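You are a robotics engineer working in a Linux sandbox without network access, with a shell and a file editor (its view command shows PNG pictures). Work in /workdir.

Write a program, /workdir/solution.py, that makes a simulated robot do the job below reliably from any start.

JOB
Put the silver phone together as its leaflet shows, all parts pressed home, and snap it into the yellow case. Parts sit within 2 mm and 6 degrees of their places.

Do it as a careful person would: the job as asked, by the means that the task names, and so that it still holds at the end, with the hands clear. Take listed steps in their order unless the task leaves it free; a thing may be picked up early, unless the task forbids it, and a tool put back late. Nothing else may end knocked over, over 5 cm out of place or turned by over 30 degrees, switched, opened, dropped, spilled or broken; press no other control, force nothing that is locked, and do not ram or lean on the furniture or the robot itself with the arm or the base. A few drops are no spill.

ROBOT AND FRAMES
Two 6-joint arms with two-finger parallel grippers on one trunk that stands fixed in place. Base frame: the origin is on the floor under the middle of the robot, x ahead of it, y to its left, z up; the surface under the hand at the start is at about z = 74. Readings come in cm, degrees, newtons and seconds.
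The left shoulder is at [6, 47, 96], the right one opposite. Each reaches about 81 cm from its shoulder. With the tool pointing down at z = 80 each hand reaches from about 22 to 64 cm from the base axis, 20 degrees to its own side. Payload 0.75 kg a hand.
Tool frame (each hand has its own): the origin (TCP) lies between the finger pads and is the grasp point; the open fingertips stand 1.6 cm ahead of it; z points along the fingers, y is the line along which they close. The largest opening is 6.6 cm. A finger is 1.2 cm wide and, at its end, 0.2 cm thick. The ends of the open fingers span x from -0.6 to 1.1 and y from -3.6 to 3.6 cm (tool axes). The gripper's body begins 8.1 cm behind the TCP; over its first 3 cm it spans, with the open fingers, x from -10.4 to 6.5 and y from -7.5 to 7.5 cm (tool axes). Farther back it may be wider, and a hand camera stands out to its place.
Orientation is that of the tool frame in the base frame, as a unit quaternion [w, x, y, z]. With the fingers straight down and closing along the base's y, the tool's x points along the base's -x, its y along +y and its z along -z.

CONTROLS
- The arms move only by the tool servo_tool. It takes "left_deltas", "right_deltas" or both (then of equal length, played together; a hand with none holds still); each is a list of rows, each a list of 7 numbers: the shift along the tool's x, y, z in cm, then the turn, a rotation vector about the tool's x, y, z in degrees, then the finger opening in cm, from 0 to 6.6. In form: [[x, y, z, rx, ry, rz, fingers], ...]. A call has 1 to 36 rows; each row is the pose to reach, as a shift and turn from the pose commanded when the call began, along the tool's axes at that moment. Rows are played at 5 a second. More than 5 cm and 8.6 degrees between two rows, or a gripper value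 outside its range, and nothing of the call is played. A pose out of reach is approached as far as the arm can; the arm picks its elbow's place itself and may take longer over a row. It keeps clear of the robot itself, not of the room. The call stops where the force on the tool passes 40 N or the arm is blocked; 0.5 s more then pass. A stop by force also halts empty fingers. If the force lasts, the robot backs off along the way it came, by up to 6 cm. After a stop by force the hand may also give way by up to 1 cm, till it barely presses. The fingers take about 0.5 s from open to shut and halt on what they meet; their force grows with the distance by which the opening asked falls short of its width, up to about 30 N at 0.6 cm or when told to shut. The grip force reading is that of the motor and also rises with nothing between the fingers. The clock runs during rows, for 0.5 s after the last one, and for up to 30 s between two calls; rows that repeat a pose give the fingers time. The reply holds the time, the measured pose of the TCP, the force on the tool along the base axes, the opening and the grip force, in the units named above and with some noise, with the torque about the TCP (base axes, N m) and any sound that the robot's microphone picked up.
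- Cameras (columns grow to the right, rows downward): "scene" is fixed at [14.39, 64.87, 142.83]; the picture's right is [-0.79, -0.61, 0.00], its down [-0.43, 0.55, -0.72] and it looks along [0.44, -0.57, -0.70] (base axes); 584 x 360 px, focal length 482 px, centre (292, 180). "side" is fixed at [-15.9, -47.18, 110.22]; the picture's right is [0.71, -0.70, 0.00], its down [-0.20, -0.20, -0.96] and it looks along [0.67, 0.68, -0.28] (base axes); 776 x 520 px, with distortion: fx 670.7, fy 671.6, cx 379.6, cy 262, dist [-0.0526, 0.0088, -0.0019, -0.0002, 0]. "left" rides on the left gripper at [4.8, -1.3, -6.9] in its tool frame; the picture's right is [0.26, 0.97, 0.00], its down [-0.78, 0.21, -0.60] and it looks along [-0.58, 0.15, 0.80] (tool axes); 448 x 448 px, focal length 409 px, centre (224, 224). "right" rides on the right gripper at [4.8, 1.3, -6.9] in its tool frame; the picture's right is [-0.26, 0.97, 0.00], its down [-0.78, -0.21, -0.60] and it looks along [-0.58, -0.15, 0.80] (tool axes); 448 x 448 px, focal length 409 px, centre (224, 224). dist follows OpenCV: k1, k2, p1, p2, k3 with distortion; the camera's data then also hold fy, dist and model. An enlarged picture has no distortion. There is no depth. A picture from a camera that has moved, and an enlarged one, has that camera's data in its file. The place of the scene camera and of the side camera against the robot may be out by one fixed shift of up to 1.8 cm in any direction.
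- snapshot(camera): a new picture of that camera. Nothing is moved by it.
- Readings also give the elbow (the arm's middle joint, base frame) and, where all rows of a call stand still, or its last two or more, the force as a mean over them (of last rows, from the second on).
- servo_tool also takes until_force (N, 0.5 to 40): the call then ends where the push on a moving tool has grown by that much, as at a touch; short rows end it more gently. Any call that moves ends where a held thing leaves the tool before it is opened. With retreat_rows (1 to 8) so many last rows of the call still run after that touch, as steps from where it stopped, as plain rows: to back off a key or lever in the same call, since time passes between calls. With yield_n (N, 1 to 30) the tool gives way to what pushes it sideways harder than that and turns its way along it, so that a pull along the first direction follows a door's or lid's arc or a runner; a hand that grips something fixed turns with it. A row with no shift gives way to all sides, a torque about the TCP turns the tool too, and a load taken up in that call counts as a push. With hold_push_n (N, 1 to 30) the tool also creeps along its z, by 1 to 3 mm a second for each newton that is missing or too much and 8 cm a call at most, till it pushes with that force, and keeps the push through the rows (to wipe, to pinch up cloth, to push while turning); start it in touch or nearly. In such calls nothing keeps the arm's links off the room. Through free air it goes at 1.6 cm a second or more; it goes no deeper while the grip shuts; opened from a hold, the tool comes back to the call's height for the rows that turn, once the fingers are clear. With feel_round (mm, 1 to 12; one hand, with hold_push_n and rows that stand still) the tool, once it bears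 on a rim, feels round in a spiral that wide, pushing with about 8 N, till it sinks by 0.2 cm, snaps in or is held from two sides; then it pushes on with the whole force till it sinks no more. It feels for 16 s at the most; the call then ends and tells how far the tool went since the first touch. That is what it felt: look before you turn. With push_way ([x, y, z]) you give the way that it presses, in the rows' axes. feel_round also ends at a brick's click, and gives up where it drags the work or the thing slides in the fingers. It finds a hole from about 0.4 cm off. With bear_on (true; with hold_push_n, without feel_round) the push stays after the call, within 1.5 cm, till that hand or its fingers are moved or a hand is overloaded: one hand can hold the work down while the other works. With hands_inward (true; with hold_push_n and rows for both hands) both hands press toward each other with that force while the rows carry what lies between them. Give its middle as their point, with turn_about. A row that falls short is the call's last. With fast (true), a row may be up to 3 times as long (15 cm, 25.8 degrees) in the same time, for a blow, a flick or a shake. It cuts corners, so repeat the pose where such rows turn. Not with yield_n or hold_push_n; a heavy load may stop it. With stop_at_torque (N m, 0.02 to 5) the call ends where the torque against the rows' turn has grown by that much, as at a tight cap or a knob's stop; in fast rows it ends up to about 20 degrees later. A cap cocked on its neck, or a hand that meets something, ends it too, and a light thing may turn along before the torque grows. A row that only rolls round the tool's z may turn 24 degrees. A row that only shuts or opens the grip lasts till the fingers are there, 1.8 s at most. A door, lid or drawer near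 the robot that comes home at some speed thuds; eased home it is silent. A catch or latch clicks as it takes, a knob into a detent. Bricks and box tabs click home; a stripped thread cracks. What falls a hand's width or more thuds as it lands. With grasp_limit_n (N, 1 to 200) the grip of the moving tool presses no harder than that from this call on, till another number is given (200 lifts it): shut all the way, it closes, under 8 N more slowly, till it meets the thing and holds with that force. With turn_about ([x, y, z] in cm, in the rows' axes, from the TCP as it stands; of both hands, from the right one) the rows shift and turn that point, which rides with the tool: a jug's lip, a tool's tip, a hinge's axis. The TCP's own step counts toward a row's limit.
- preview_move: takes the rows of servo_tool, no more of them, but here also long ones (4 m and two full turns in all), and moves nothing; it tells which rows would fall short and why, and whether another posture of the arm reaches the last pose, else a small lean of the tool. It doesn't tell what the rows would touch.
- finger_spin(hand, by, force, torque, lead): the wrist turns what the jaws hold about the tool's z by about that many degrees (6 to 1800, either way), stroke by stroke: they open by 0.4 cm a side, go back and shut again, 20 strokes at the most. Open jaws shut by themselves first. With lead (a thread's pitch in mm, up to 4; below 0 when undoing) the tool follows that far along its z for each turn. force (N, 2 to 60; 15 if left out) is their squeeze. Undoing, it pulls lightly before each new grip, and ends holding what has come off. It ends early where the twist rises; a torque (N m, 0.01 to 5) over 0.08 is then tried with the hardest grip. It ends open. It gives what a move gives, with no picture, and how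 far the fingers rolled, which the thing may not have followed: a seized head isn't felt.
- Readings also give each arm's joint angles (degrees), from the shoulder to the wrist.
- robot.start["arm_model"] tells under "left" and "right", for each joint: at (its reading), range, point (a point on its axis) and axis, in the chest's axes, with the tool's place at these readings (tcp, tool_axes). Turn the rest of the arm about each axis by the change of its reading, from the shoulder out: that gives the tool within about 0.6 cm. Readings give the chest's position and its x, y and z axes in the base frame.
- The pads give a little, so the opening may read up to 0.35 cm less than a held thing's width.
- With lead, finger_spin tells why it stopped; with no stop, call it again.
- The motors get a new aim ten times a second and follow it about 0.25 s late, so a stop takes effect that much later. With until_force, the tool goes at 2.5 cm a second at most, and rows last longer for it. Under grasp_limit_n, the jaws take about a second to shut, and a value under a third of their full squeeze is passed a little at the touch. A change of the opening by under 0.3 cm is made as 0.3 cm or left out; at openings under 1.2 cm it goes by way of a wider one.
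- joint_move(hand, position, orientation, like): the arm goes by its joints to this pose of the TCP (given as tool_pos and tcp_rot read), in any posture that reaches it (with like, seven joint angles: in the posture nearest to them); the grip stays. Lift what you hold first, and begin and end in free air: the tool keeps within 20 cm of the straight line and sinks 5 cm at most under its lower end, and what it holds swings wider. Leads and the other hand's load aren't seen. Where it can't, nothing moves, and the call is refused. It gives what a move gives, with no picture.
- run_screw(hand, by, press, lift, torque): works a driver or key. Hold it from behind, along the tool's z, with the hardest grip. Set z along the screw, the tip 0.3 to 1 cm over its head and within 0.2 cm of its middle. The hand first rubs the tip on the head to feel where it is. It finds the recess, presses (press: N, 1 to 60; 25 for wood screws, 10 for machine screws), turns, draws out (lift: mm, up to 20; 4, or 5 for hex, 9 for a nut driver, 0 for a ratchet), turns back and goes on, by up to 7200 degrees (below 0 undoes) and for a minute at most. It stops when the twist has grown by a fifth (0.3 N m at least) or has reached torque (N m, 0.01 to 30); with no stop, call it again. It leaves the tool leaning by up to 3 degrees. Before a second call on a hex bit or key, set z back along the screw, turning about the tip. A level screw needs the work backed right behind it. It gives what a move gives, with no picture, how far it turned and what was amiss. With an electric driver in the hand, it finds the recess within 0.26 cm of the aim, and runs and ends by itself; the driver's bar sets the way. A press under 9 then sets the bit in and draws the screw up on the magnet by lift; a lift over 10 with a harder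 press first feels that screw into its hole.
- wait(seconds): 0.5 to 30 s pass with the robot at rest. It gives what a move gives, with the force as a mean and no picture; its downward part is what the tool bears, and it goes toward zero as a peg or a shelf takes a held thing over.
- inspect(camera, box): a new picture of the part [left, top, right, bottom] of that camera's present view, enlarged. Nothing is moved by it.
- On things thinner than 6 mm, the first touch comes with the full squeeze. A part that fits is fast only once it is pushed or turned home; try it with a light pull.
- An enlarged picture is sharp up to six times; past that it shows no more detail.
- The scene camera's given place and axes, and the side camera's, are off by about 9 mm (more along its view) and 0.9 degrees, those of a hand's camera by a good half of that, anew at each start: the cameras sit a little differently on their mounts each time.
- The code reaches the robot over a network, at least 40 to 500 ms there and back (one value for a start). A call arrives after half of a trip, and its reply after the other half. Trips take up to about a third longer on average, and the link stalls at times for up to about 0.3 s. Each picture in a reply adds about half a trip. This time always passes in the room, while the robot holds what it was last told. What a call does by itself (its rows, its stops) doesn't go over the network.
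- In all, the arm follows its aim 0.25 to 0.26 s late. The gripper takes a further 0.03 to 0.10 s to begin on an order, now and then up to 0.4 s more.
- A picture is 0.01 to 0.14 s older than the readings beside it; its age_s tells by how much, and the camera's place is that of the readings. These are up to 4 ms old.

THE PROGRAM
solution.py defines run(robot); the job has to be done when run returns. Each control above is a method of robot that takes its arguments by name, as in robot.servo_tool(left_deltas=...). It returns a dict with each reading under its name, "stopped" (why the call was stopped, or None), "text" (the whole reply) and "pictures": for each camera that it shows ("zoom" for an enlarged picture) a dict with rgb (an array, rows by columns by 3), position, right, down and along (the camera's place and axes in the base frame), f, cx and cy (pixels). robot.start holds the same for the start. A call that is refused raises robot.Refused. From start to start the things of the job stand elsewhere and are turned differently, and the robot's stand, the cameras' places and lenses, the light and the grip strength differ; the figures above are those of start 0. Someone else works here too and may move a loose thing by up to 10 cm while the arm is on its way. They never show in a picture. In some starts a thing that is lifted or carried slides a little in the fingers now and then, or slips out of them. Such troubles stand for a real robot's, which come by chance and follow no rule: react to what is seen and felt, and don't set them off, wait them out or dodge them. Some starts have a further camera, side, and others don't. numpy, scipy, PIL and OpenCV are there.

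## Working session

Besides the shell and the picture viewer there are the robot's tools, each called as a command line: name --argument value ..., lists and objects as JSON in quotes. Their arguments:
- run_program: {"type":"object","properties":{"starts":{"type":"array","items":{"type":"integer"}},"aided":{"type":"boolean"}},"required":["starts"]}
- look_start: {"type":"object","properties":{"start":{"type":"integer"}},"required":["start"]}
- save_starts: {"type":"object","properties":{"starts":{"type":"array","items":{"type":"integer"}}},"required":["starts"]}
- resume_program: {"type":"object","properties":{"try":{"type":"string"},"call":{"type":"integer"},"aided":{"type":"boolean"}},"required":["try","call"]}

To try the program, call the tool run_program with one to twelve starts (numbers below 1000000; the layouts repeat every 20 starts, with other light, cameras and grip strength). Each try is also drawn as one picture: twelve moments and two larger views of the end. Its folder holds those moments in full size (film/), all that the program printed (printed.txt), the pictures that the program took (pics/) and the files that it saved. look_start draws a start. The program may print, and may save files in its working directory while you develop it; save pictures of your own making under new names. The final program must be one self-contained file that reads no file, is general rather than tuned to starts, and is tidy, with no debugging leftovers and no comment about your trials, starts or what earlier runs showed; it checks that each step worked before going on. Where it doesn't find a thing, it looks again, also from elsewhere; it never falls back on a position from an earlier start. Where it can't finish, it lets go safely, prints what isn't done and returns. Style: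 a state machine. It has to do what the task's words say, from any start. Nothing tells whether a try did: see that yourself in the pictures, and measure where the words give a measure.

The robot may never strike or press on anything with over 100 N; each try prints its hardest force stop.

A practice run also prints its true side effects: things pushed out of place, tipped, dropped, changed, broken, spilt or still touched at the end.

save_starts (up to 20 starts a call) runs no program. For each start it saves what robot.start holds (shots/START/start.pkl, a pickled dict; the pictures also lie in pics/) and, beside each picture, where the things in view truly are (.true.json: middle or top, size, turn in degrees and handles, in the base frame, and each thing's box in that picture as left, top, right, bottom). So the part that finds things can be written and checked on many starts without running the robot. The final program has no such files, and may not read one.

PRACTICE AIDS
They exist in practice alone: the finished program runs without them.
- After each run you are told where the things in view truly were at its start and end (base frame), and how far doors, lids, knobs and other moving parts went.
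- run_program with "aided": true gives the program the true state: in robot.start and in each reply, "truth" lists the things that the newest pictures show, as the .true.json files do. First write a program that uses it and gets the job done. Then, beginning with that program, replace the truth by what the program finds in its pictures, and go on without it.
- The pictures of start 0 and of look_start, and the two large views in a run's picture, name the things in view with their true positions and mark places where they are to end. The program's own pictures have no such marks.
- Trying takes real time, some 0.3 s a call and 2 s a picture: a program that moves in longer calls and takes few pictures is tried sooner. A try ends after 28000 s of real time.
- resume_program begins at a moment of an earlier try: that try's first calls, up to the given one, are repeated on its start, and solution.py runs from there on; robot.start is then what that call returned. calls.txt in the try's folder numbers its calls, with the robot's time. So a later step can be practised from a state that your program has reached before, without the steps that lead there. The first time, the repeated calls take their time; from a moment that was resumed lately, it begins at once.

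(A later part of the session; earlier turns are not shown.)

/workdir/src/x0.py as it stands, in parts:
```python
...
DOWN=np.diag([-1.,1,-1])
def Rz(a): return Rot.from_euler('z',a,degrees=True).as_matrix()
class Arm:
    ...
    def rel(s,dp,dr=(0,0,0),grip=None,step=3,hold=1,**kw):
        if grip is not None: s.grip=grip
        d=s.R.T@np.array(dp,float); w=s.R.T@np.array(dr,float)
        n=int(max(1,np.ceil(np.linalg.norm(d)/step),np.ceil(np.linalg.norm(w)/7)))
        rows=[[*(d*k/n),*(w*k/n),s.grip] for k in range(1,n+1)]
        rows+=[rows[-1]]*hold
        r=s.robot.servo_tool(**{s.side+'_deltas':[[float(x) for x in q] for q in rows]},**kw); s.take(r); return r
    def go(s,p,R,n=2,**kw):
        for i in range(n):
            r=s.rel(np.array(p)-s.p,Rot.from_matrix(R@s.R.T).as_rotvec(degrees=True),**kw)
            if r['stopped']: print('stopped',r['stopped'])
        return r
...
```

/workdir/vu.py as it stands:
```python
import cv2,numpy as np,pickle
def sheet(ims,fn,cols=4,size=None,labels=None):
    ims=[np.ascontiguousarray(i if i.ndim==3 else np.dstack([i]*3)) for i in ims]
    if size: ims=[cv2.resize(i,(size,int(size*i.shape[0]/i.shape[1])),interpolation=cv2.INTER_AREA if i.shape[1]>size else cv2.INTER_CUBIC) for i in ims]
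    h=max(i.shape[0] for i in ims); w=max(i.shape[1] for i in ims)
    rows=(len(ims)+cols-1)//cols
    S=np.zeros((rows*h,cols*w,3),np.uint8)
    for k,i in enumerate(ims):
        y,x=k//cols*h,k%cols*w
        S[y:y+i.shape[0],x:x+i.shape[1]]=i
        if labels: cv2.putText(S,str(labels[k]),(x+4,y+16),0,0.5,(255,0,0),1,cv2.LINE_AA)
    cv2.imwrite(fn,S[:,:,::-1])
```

View /workdir/v/a.png

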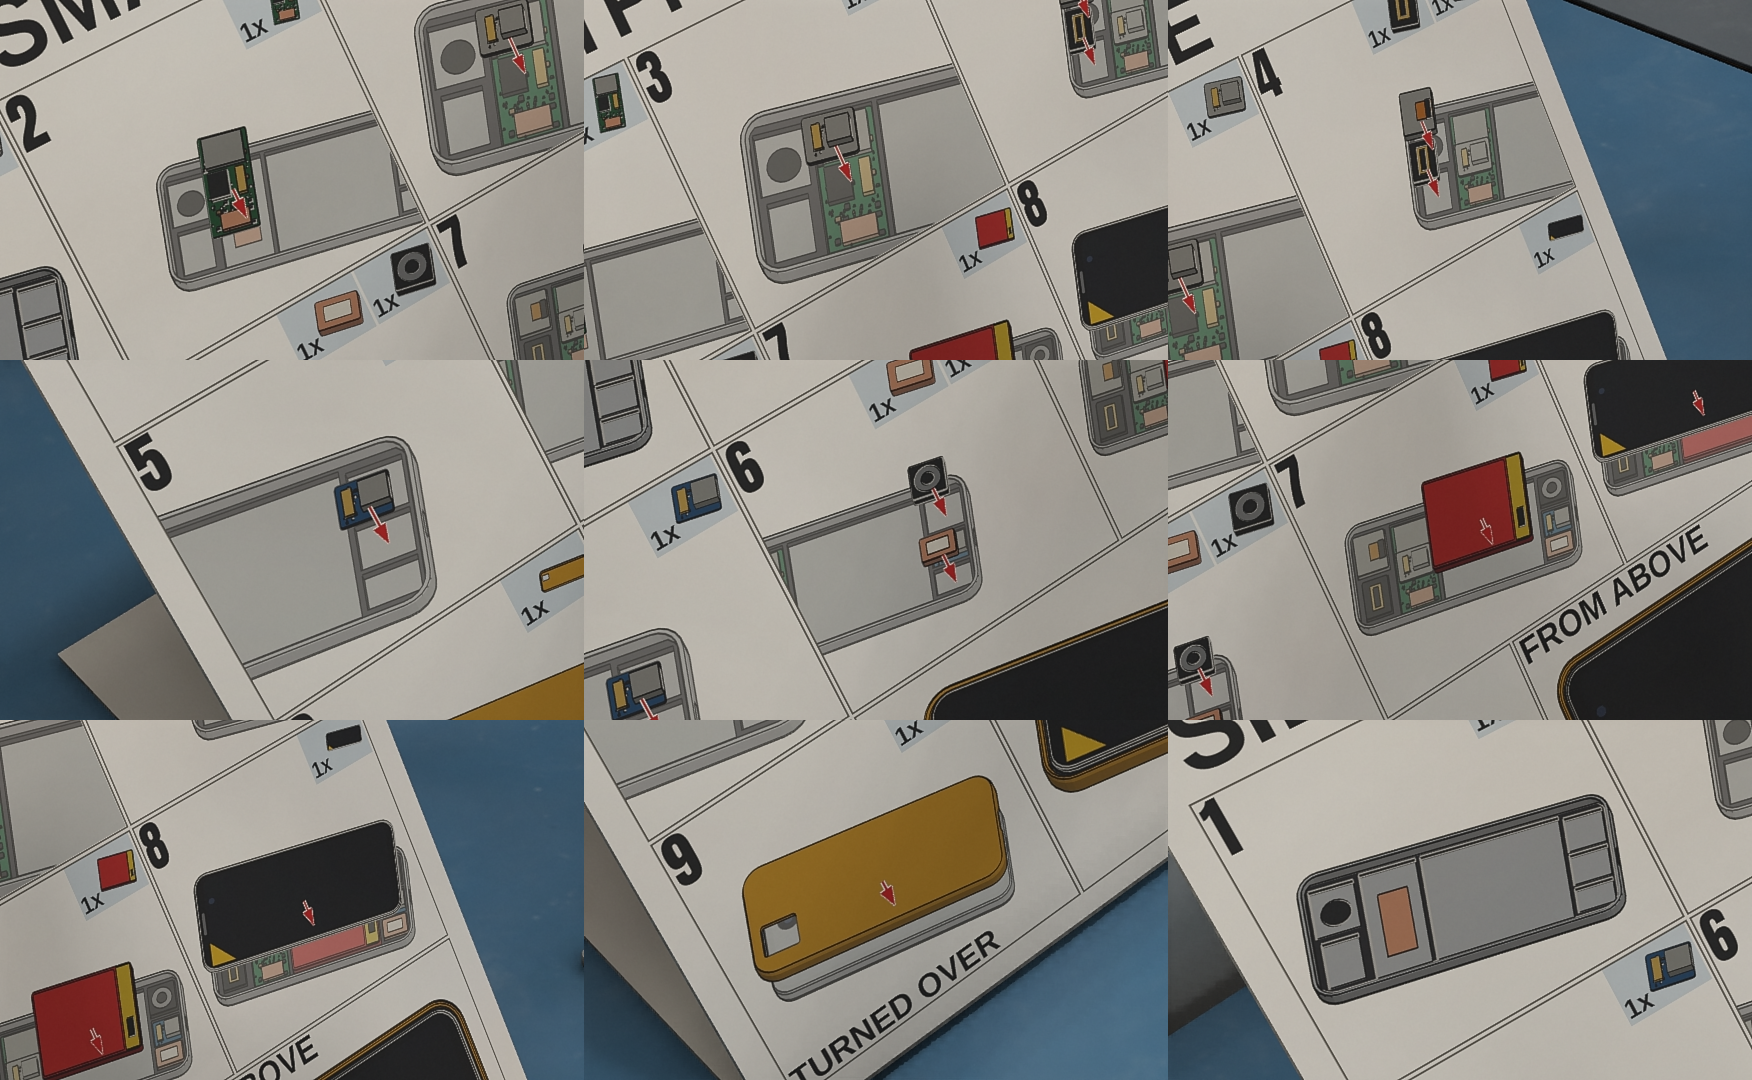

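View /workdir/v/b.png

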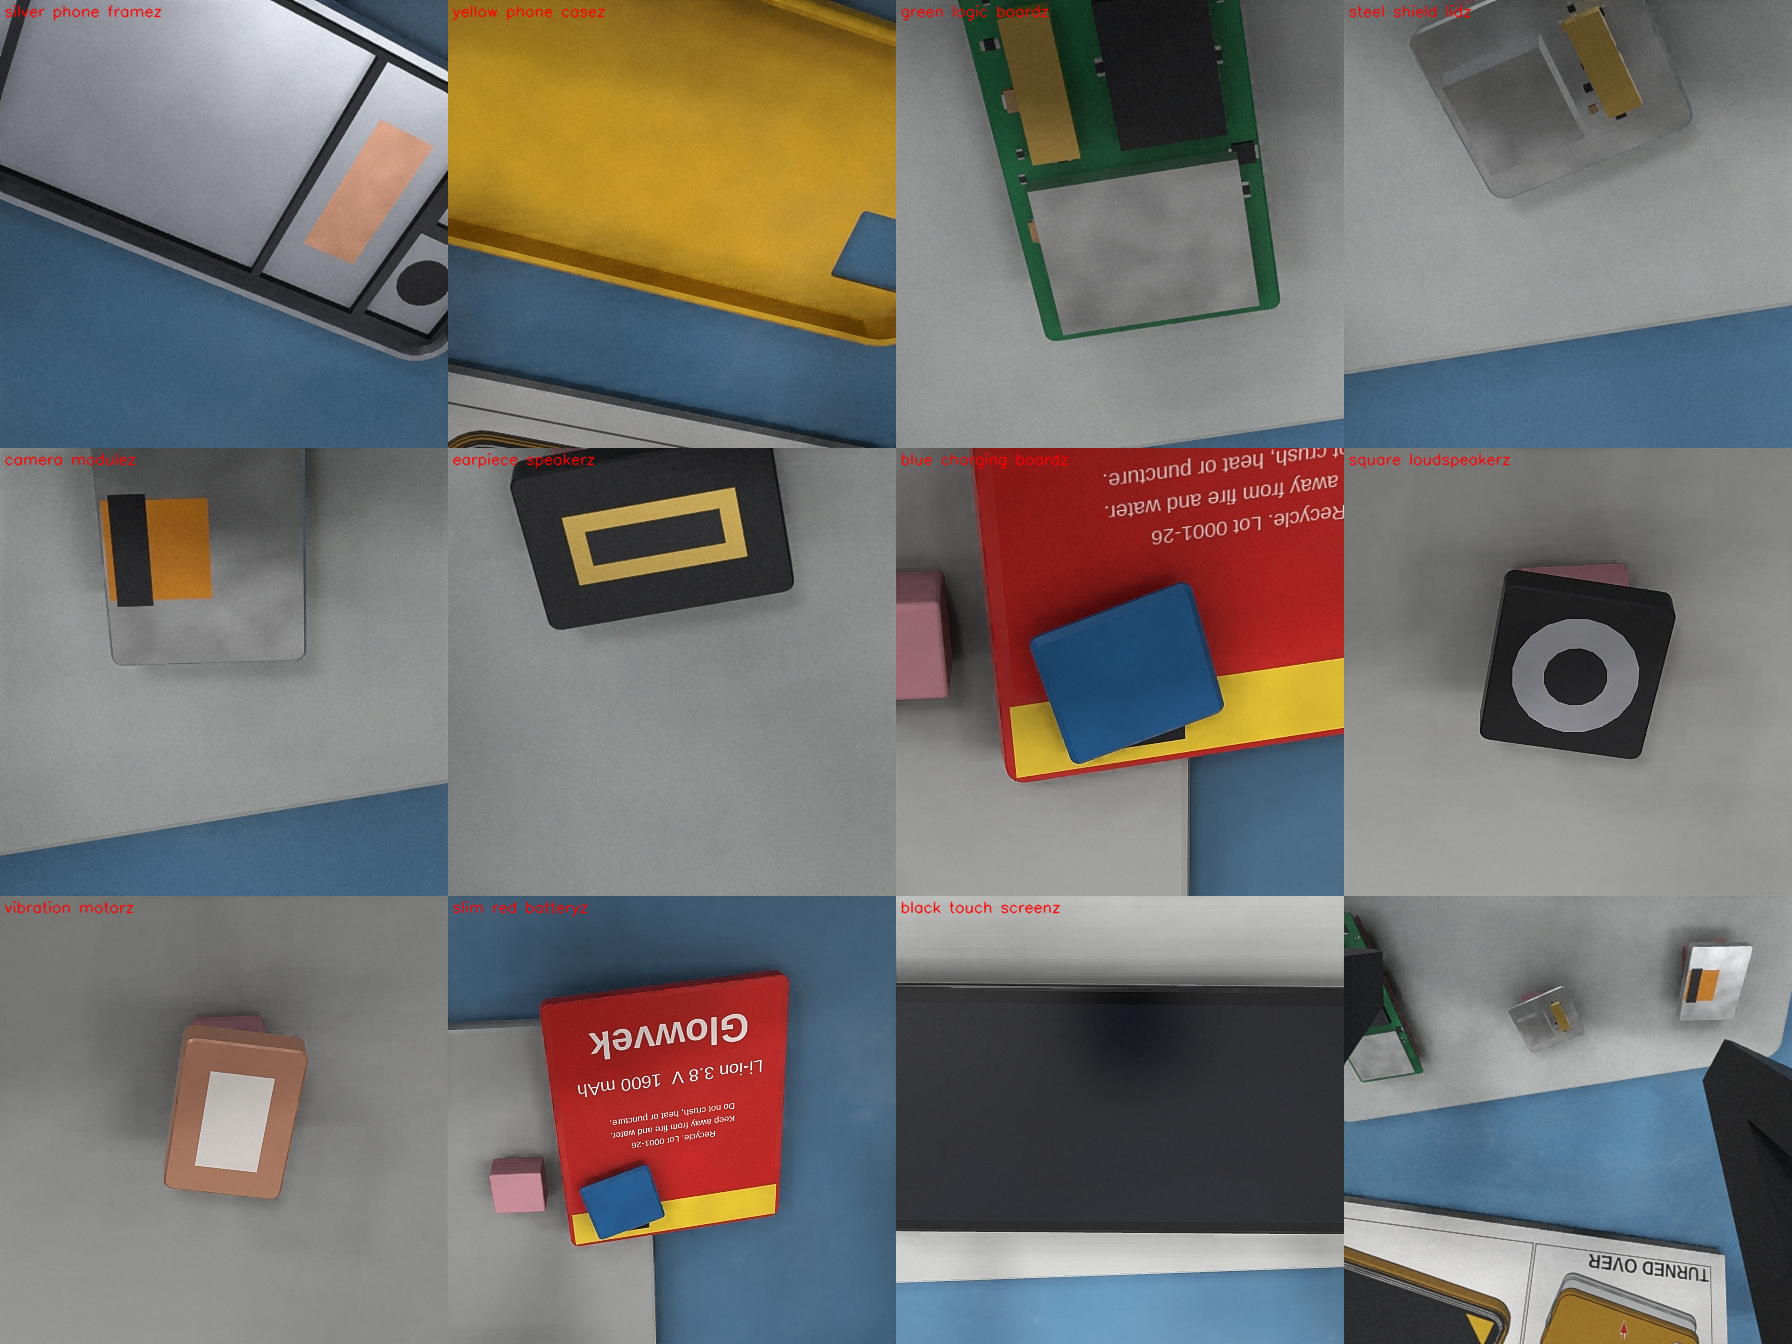

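```bash
cd /workdir; cat >> src/x0.py <<'E'
def mosaic(robot,cam,n=3):
    S=448/n; big=np.zeros((448*n,448*n,3),np.uint8)
    for i in range(n):
        for j in range(n):
            p=robot.inspect(camera=cam,box=[j*S,i*S,(j+1)*S,(i+1)*S])['pictures']['zoom']
            big[i*448:(i+1)*448,j*448:(j+1)*448]=p['rgb']
            if i==j==0: q=dict(p)
            else: assert abs(p['cx']+448*j-q['cx'])<0.3 and abs(p['cy']+448*i-q['cy'])<0.3,(p['cx'],p['cy'],q['cx'],q['cy'])
    q['rgb']=big; return q
E
cat src/x0.py - > solution.py <<'E'
def run(robot):
    out={}
    T={t['name']:t for t in robot.start['truth']}
    out['T']=T
    L=Arm(robot,'left'); Rr=Arm(robot,'right')
    Rr.go([30,-35,102],DOWN,1)
    def shot(a,key,n=3):
        robot.wait(seconds=0.5)
        p=mosaic(robot,a.side,n); p['tp']=a.p; p['tR']=a.R; p['grip']=a.r[a.side+'_grip_width']; p['side']=a.side; out[key]=p
    def look(a,c,dist,yaw,tilt):
        R=Rz(yaw)@Rot.from_euler('y',tilt,degrees=True).as_matrix()@DOWN
        sg=-1 if a is L else 1
        cam=np.array([4.8,1.3*sg,-6.9]); al=np.array([-.58,-.15*sg,.8])
        a.go(c-R@(cam+al*dist),R)
    for a,names in ((L,['silver phone frame','yellow phone case','slim red battery','green logic board','steel shield lid','camera module','earpiece speaker']),(Rr,['blue charging board','square loudspeaker','vibration motor','black touch screen'])):
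        for n in names:
            c=np.array(T[n]['centre'])
            big=T[n]['size'][0]>6
            for k,(yaw,tilt) in enumerate([(0,0),(0,28),(-70,0),(70,0)]):
                look(a,c,20 if big else 16,yaw,tilt); shot(a,(n,k),3 if big or 'batt' in n else 4 if 0 else 3)
            look(a,c,22,0,0)
        c=np.array(T['yellow phone case']['centre']) if a is L else np.array(T['black touch screen']['centre'])+[-16,0,0]
        a.go([38,25 if a is L else -25,90],DOWN,1)
        for g in (6.6,5,3,1.5,0):
            a.rel([0,0,0],grip=g,hold=5); shot(a,(a.side,g),2)
        a.rel([0,0,0],grip=6.6)
        a.go([30,35 if a is L else -35,100],DOWN,1)
    pickle.dump(out,open('out.pkl','wb'))
E
```

```text
(no output)
```

run_program --starts '[5]' --aided true

```text
start 5: the program crashed; ended at 7 s after 6 calls; force stops 0; side effects: none; picture: runs/005_start5/film.png
truly, at the start (base frame, cm): yellow phone case middle [56.6, -5.9, 74.4], turned -89.0 degrees; earpiece speaker middle [46.4, 24.8, 75.5], turned -7.0 degrees; square loudspeaker middle [48.2, -24.3, 75.5], turned -120.0 degrees; vibration motor middle [46.5, -29.5, 75.5], turned -28.0 degrees; silver phone frame middle [43.5, -5.2, 74.3], turned -110.0 degrees; green logic board middle [53.1, 13.4, 75.4], turned -97.0 degrees; steel shield lid middle [55.2, 18.7, 75.4], turned -83.0 degrees; camera module middle [55.4, 23.7, 75.5], turned -106.0 degrees; blue charging board middle [50.0, -19.1, 75.5], turned -100.0 degrees; slim red battery middle [36.1, 11.1, 74.2], turned -158.0 degrees; black touch screen middle [56.3, -26.9, 75.4], turned -111.0 degrees; square parts board middle [53.0, -25.8, 74.6], turned -108.0 degrees; square parts board middle [49.9, 18.9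, 74.6], turned -97.0 degrees
truly, at the end (base frame, cm): yellow phone case middle [56.6, -5.9, 74.4], turned -89.0 degrees; earpiece speaker middle [46.4, 24.8, 75.5], turned -7.0 degrees; square loudspeaker middle [48.2, -24.3, 75.5], turned -120.0 degrees; vibration motor middle [46.5, -29.5, 75.5], turned -28.0 degrees; silver phone frame middle [43.5, -5.2, 74.3], turned -110.0 degrees; green logic board middle [53.1, 13.4, 75.4], turned -97.0 degrees; steel shield lid middle [55.2, 18.7, 75.4], turned -83.0 degrees; camera module middle [55.4, 23.7, 75.5], turned -106.0 degrees; blue charging board middle [50.0, -19.1, 75.5], turned -100.0 degrees; slim red battery middle [36.1, 11.1, 74.2], turned -158.0 degrees; black touch screen middle [56.3, -26.9, 75.4], turned -111.0 degrees; square parts board middle [49.9, 18.9, 74.6], turned -97.0 degrees; square parts board middle [53.0, -25.8, 74.6], turned -108.0 degrees; smartphone leaflet middle [78.3, -10.4, 87.3], turned -96.0 degrees; blue silicone pad middle [47.0, -63.8, 75.4], turned -88.0 degrees
Traceback (most recent call last):
  File "solution.py", line 56, in run
    look(a,c,20 if big else 16,yaw,tilt); shot(a,(n,k),3 if big or 'batt' in n else 4 if 0 else 3)
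                                          ~~~~^^^^^^^^^^^^^^^^^^^^^^^^^^^^^^^^^^^^^^^^^^^^^^^^^^^^
  File "solution.py", line 45, in shot
    p=mosaic(robot,a.side,n); p['tp']=a.p; p['tR']=a.R; p['grip']=a.r[a.side+'_grip_width']; p['side']=a.side; out[key]=p
  File "solution.py", line 35, in mosaic
    else: assert abs(p['cx']+448*j-q['cx'])<0.3 and abs(p['cy']+448*i-q['cy'])<0.3,(p['cx'],p['cy'],q['cx'],q['cy'])
                 ^^^^^^^^^^^^^^^^^^^^^^^^^^^^^^^^^^^^^^^^^^^^^^^^^^^^^^^^^^^^^^^^^
AssertionError: (224.0, 671.7, 672.2, 672.2)
```

```bash
cd /workdir; python3 - <<'E'
s=open('src/x0.py').read()
s=s[:s.index('def mosaic')]+'''def mosaic(robot,cam,n=4,S=112):
    o=224-n*S//2; big=np.zeros((448*n,448*n,3),np.uint8)
    for i in range(n):
        for j in range(n):
            p=robot.inspect(camera=cam,box=[o+j*S,o+i*S,o+(j+1)*S,o+(i+1)*S])['pictures']['zoom']
            big[i*448:(i+1)*448,j*448:(j+1)*448]=p['rgb']
            if i==j==0: q=dict(p)
    q['rgb']=big; return q
'''
open('src/x0.py','w').write(s)
t=open('solution.py').read(); t=t[t.index('def run(robot)'):]
t=t.replace("def shot(a,key,n=3)","def shot(a,key,n=3,S=112)").replace("mosaic(robot,a.side,n)","mosaic(robot,a.side,n,S)").replace("3 if big or 'batt' in n else 4 if 0 else 3)","4 if big else 3 if 'batt' in n or 'logic' in n else 2)").replace("(a.side,g),2)","(a.side,g),2,224)")
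open('solution.py','w').write(s+t)
E
```

```text
(no output)
```

run_program --starts '[5]' --aided true

```text
start 5: the program ran to its end; ended at 351 s after 581 calls; force stops 0; side effects: none; picture: runs/006_start5/film.png
truly, at the start (base frame, cm): yellow phone case middle [56.6, -5.9, 74.4], turned -89.0 degrees; earpiece speaker middle [46.4, 24.8, 75.5], turned -7.0 degrees; square loudspeaker middle [48.2, -24.3, 75.5], turned -120.0 degrees; vibration motor middle [46.5, -29.5, 75.5], turned -28.0 degrees; silver phone frame middle [43.5, -5.2, 74.3], turned -110.0 degrees; green logic board middle [53.1, 13.4, 75.4], turned -97.0 degrees; steel shield lid middle [55.2, 18.7, 75.4], turned -83.0 degrees; camera module middle [55.4, 23.7, 75.5], turned -106.0 degrees; blue charging board middle [50.0, -19.1, 75.5], turned -100.0 degrees; slim red battery middle [36.1, 11.1, 74.2], turned -158.0 degrees; black touch screen middle [56.3, -26.9, 75.4], turned -111.0 degrees; square parts board middle [53.0, -25.8, 74.6], turned -108.0 degrees; square parts board middle [49.9, 18.9, 74.6], turned -97.0 degrees
truly, at the end (base frame, cm): yellow phone case middle [56.6, -5.9, 74.4], turned -89.0 degrees; earpiece speaker middle [46.4, 24.8, 75.5], turned -7.0 degrees; square loudspeaker middle [48.2, -24.3, 75.5], turned -120.0 degrees; vibration motor middle [46.5, -29.5, 75.5], turned -28.0 degrees; silver phone frame middle [43.5, -5.2, 74.3], turned -110.0 degrees; green logic board middle [53.1, 13.4, 75.4], turned -97.0 degrees; steel shield lid middle [55.2, 18.7, 75.4], turned -83.0 degrees; camera module middle [55.4, 23.7, 75.5], turned -106.0 degrees; blue charging board middle [50.0, -19.1, 75.5], turned -100.0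 degrees; slim red battery middle [36.1, 11.1, 74.2], turned -158.0 degrees; black touch screen middle [56.3, -26.9, 75.4], turned -111.0 degrees; green lead middle [40.9, 45.5, 74.2]; green plug middle [52.2, 42.1, 74.5], turned -90.0 degrees; square parts board middle [53.0, -25.8, 74.6], turned -108.0 degrees; square parts board middle [49.9, 18.9, 74.6], turned -97.0 degrees; green plug middle [52.2, 48.9, 74.5], turned -90.0 degrees
```

```bash
df -h /workdir | tail -1
```

```text
/dev/vda        252G  1.8G   80G   3% /
```

```bash
cd /workdir; ls runs/006_start5; python3 -c "
from vu import *
o=pickle.load(open('runs/006_start5/out.pkl','rb'))
ks=[('silver phone frame',k) for k in range(4)]
sheet([o[k]['rgb'] for k in ks],'v/a.png',2,size=896)
print(o[ks[0]]['f'],o[ks[0]]['cx'],o[ks[0]]['cy'])
"
```

```text
calls.txt
film
film.png
out.pkl
pics
printed.txt
solution.py
1635.3 896.0 896.0
```

View /workdir/v/a.png

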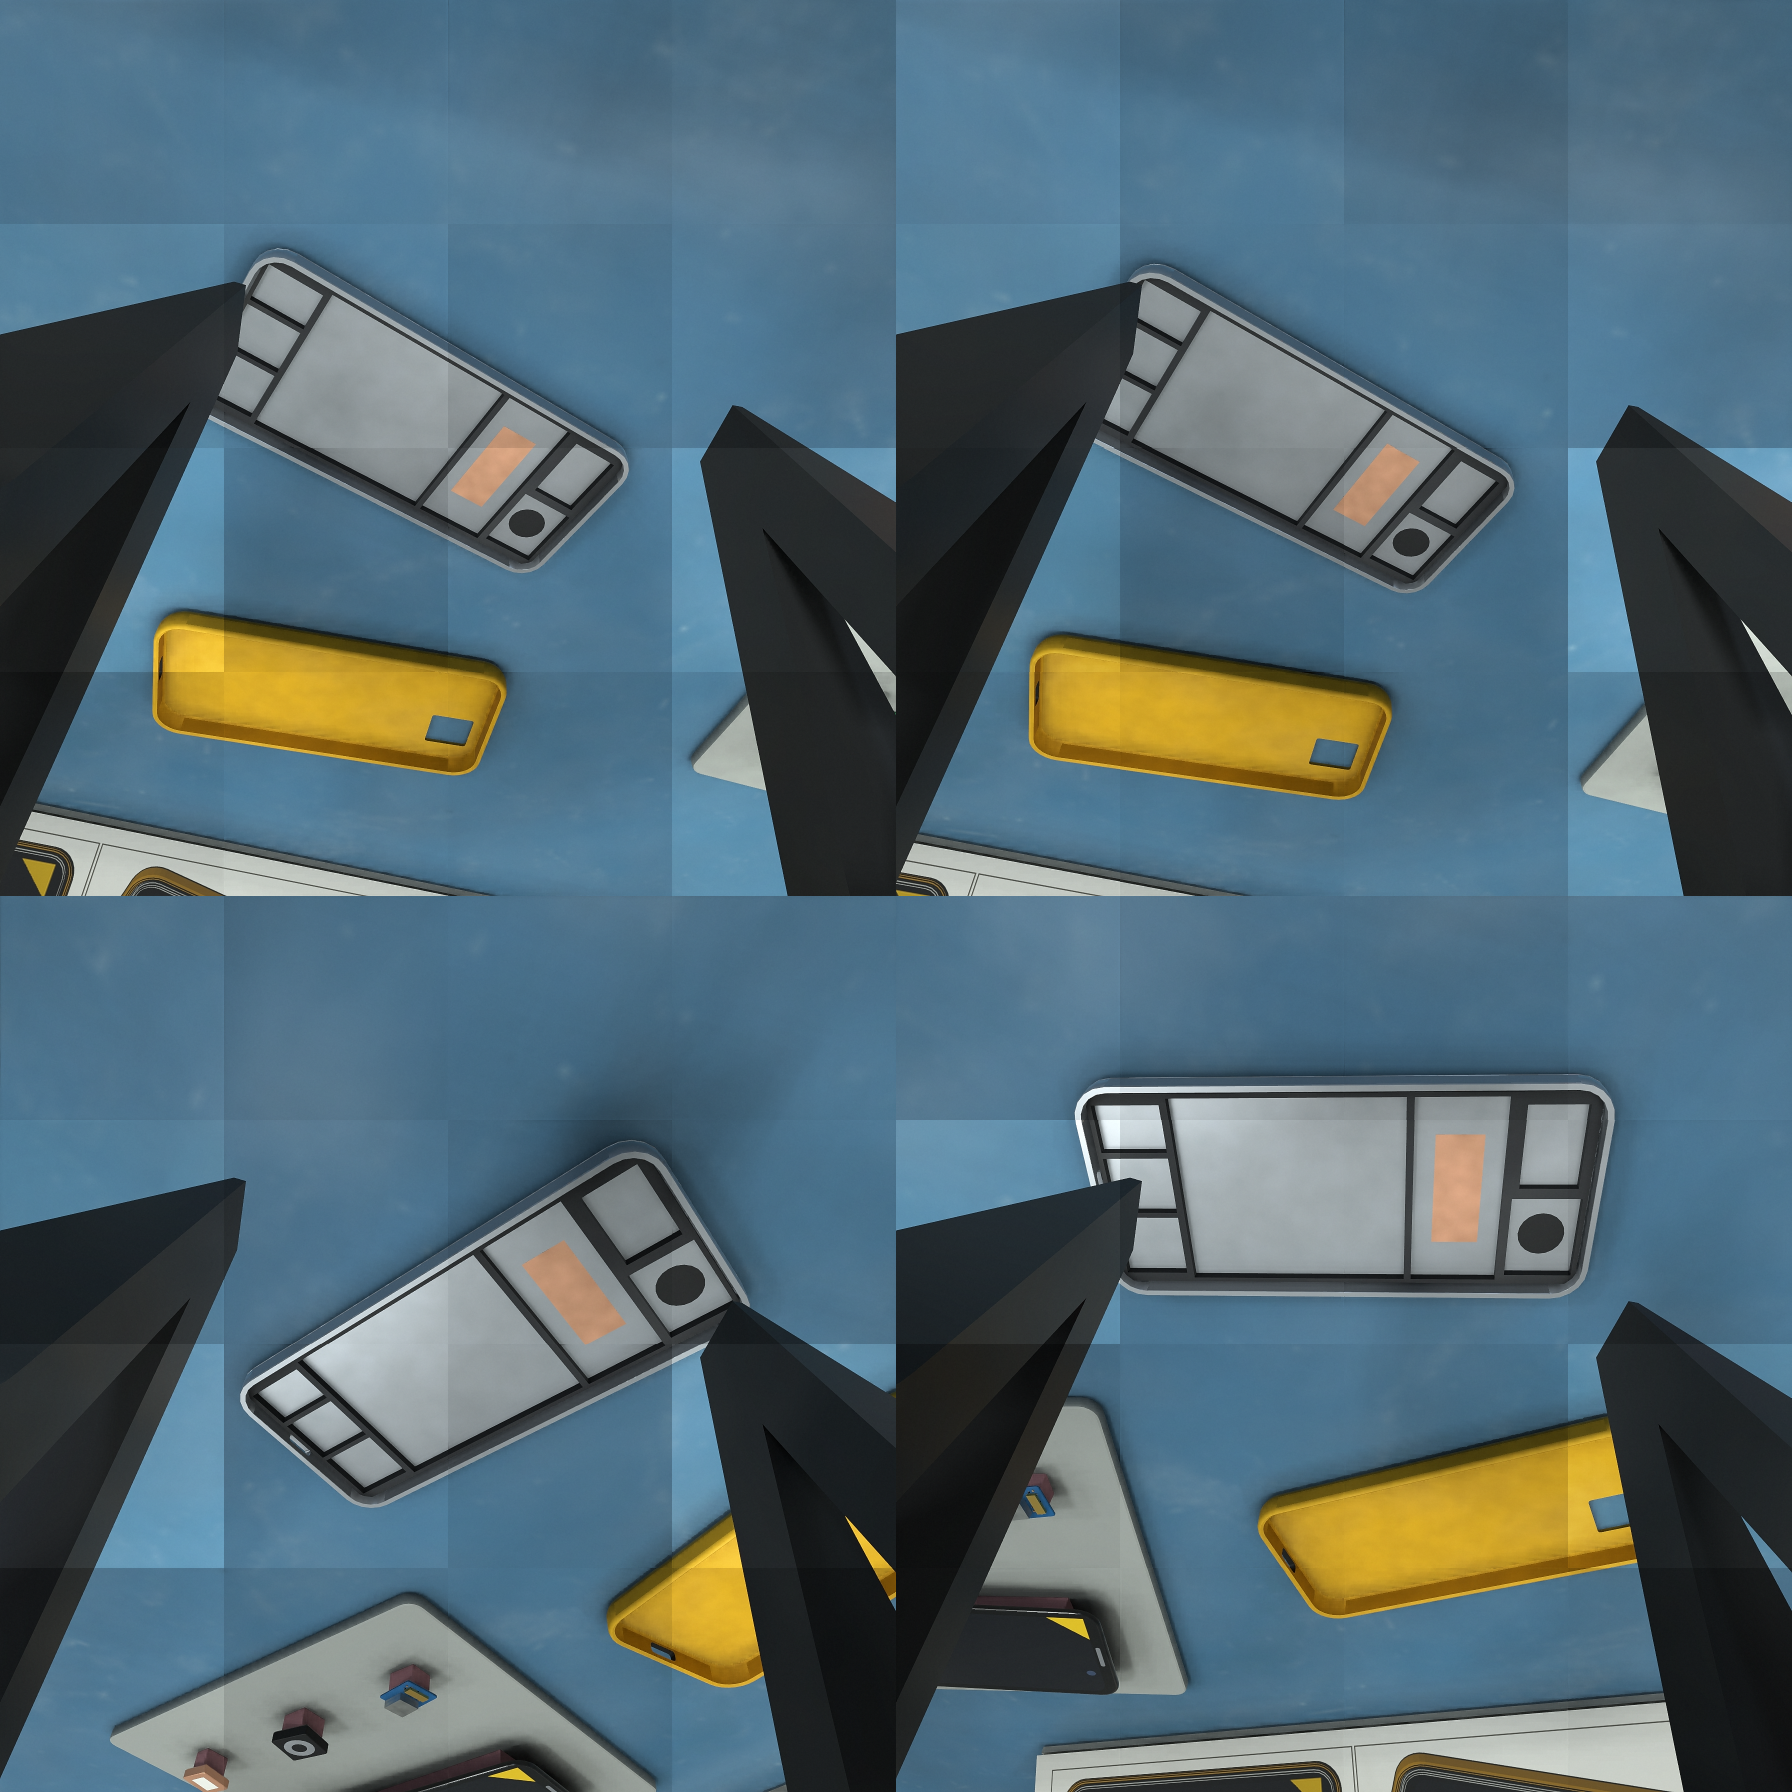

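```bash
cd /workdir; python3 -c "
from vu import *
from scipy.spatial.transform import Rotation as Rot
o=pickle.load(open('runs/006_start5/out.pkl','rb'))
for k,p in o.items():
    if k=='T':continue
    print(k,p['tp'],Rot.from_matrix(p['tR']@np.diag([-1.,1,-1])).as_euler('ZYX',degrees=True).round(1),p['grip'])
" | awk 'NR<=16 || NR>28 && NR<42'; head -20 runs/006_start5/calls.txt | tr '\n' ';'; cat runs/006_start5/printed.txt | head
```

```text
('silver phone frame', 0) [35.3  -4.94 87.01] [ 0.2 -0.2 -0.1] 6.61
('silver phone frame', 1) [35.34 -4.83 86.87] [ 0.2  0.3 -0.1] 6.61
('silver phone frame', 2) [39.66  0.7  83.44] [-70.   -0.1  -0.2] 6.61
('silver phone frame', 3) [40.63 -2.67 85.4 ] [-34.3  -1.9  -0.7] 6.61
('yellow phone case', 0) [39.29 -3.17 83.8 ] [-26.9  -0.6   0.1] 6.61
('yellow phone case', 1) [39.28 -3.17 83.83] [-26.9  -0.6   0.1] 6.61
('yellow phone case', 2) [39.67 -2.93 83.65] [-28.2  -0.4  -0.1] 6.61
('yellow phone case', 3) [39.72 -2.77 82.99] [-27.2  -0.1   0. ] 6.61
('slim red battery', 0) [31.71 10.08 80.01] [0.3 0.1 0.1] 6.61
('slim red battery', 1) [34.91  9.94 81.54] [-0.2 28.1 -0.2] 6.61
('slim red battery', 2) [33.57 14.9  80.15] [-70.3   0.    0. ] 6.61
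('slim red battery', 3) [35.62  6.55 80.17] [70.2 -0.3 -0. ] 6.61
('green logic board', 0) [48.64 12.2  81.23] [ 0.  -0.1 -0.2] 6.61
('green logic board', 1) [50.53 12.17 82.14] [ 0.2 13.6 -0.2] 6.61
('green logic board', 2) [50.47 17.4  81.14] [-70.    0.3  -0. ] 6.61
('green logic board', 3) [52.62  8.86 81.35] [70.4 -0.3 -0.1] 6.61
('left', 6.6) [37.85 24.9  90.2 ] [ 0.1  0.1 -0.1] 6.61
('left', 5) [37.84 24.96 90.29] [ 0.1 -0.1 -0.2] 5.0
('left', 3) [37.84 24.98 90.34] [ 0.1 -0.1 -0.2] 3.01
('left', 1.5) [37.82 25.02 90.37] [ 0.2 -0.1 -0.2] 1.5
('left', 0) [37.8  25.03 90.39] [ 0.2 -0.2 -0.3] 0.0
('blue charging board', 0) [ 45.77 -17.75  81.77] [-0.3 -0.6  0.5] 6.61
('blue charging board', 1) [ 48.65 -18.    82.68] [-0.3 28.2 -0.5] 6.61
('blue charging board', 2) [ 49.55 -14.53  81.4 ] [-70.    0.   -0.2] 6.61
('blue charging board', 3) [ 47.28 -22.93  81.6 ] [70.  -0.1 -0.1] 6.61
('square loudspeaker', 0) [ 43.84 -22.9   82.15] [ 0.1 -0.9  1. ] 6.61
('square loudspeaker', 1) [ 47.06 -23.3   82.79] [-0.1 28.2 -0.3] 6.61
('square loudspeaker', 2) [ 47.81 -19.71  81.39] [-70.    0.2   0.1] 6.61
('square loudspeaker', 3) [ 45.58 -28.15  81.58] [70.  -0.1 -0.2] 6.61
1 1.6 s servo_tool;2 4.1 s servo_tool;3 5.1 s servo_tool;4 6.2 s wait;5 6.3 s inspect;6 6.5 s inspect;7 6.6 s inspect;8 6.8 s inspect;9 6.9 s inspect;10 7.1 s inspect;11 7.2 s inspect;12 7.4 s inspect;13 7.5 s inspect;14 7.7 s inspect;15 7.8 s inspect;16 8.0 s inspect;17 8.1 s inspect;18 8.3 s inspect;19 8.4 s inspect;20 8.6 s inspect;
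```

```bash
cd /workdir
python3 -c "
from vu import *
o=pickle.load(open('runs/006_start5/out.pkl','rb'))
ks=[(n,k) for n in ['steel shield lid','camera module','earpiece speaker','blue charging board','square loudspeaker','vibration motor'] for k in range(4)]
sheet([o[k]['rgb'] for k in ks],'v/a.png',8,size=224)
sheet([o[(s,g)]['rgb'] for s in ('left','right') for g in (6.6,3,1.5,0)],'v/b.png',4,size=448)
"
```

```text
(no output)
```

View /workdir/v/a.png

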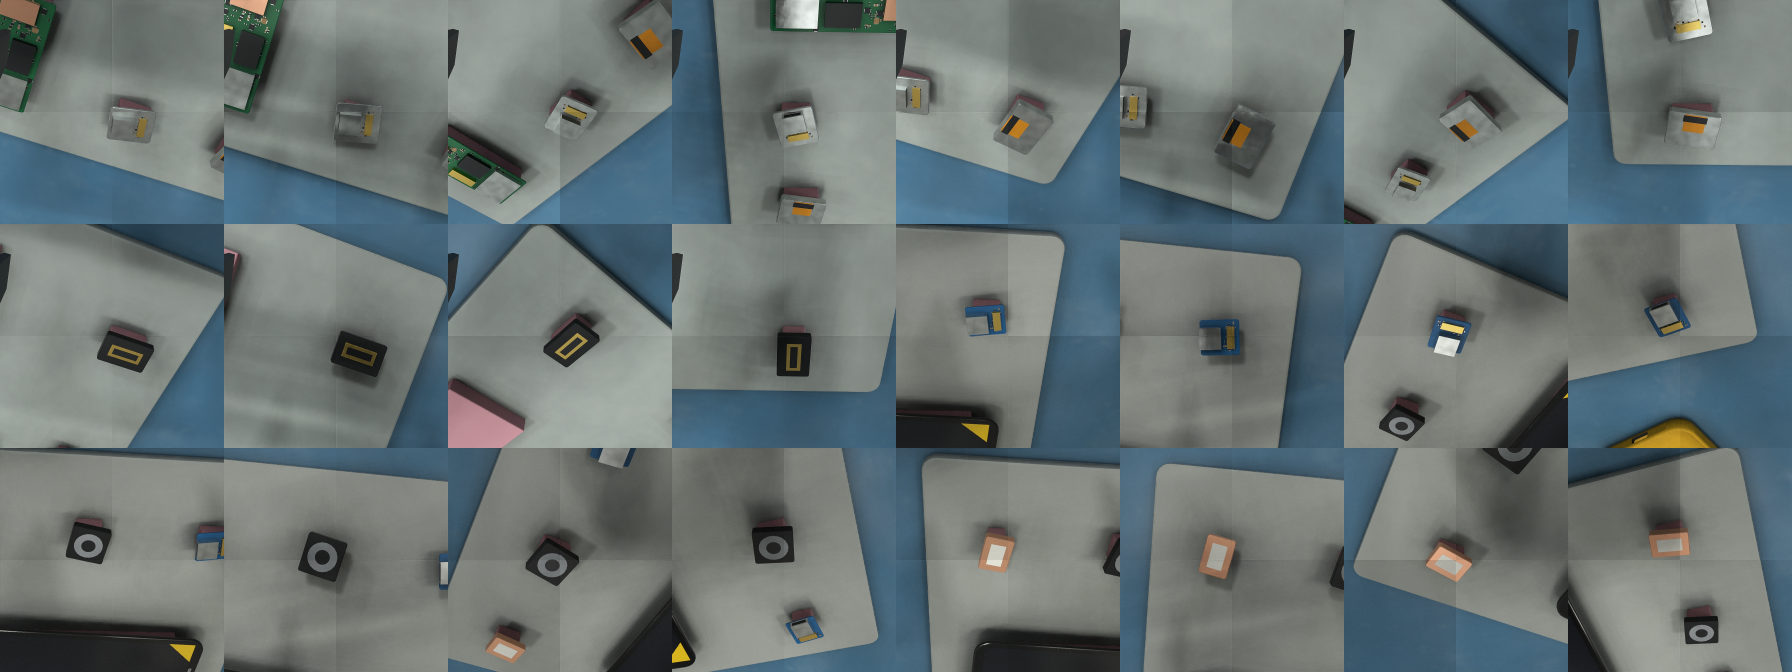

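View /workdir/v/b.png

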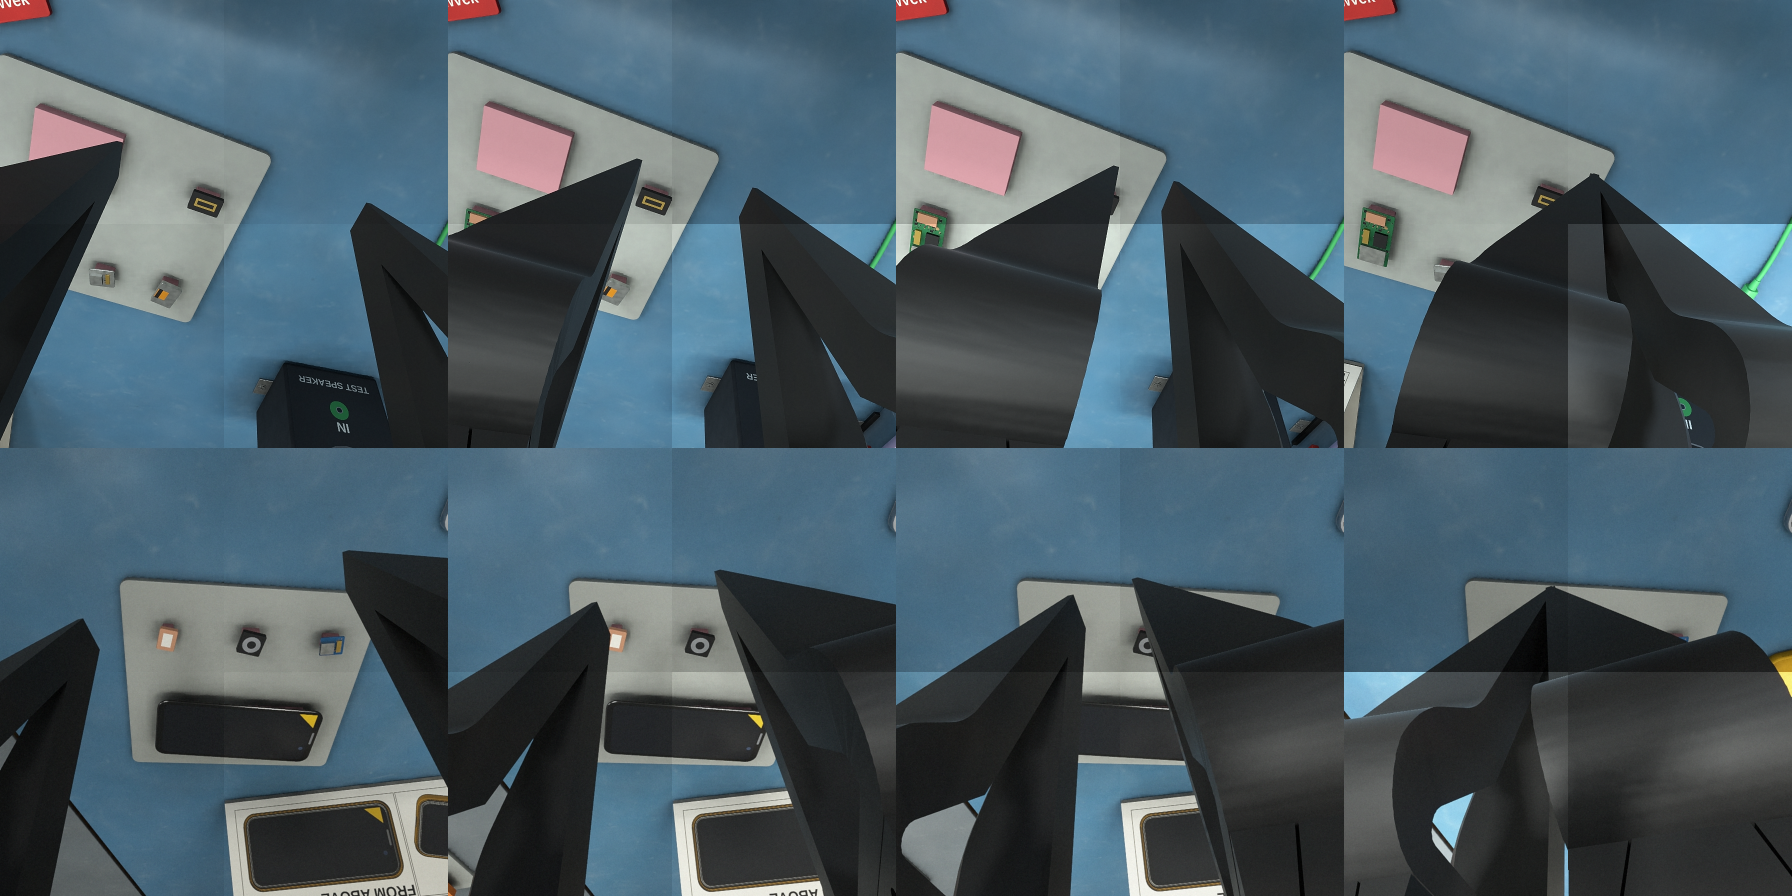

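```bash
cd /workdir; cat > cen.py <<'E'
CEN={'steel shield lid':[(131,124),(134,125),(123,117),(124,127)],'camera module':[(128,127),(125,138),(126,123),(125,127)],'earpiece speaker':[(125,127),(135,129),(123,117),(122,130)],'blue charging board':[(90,96),(100,113),(105,110),(99,92)],'square loudspeaker':[(88,95),(99,108),(104,114),(101,97)],'vibration motor':[(101,106),(98,108),(105,114),(101,95)]}
E
python3 -c "
from vu import *
from cen import CEN
o=pickle.load(open('runs/006_start5/out.pkl','rb'))
ims=[]
for n in ['steel shield lid','camera module','blue charging board']:
  for k in range(4):
    u,v=np.array(CEN[n][k])*4
    ims.append(o[(n,k)]['rgb'][v-140:v+140,u-140:u+140])
sheet(ims,'v/a.png',4,size=420)
sheet([o[('green logic board',k)]['rgb'][400:1100,350:1050] for k in range(4)]+[o[('black touch screen',k)]['rgb'][400:1500,300:1400] for k in (1,2)]+[o[('slim red battery',k)]['rgb'][300:1200,250:1150] for k in (0,1)],'v/b.png',4,size=448)
"
```

```text
(no output)
```

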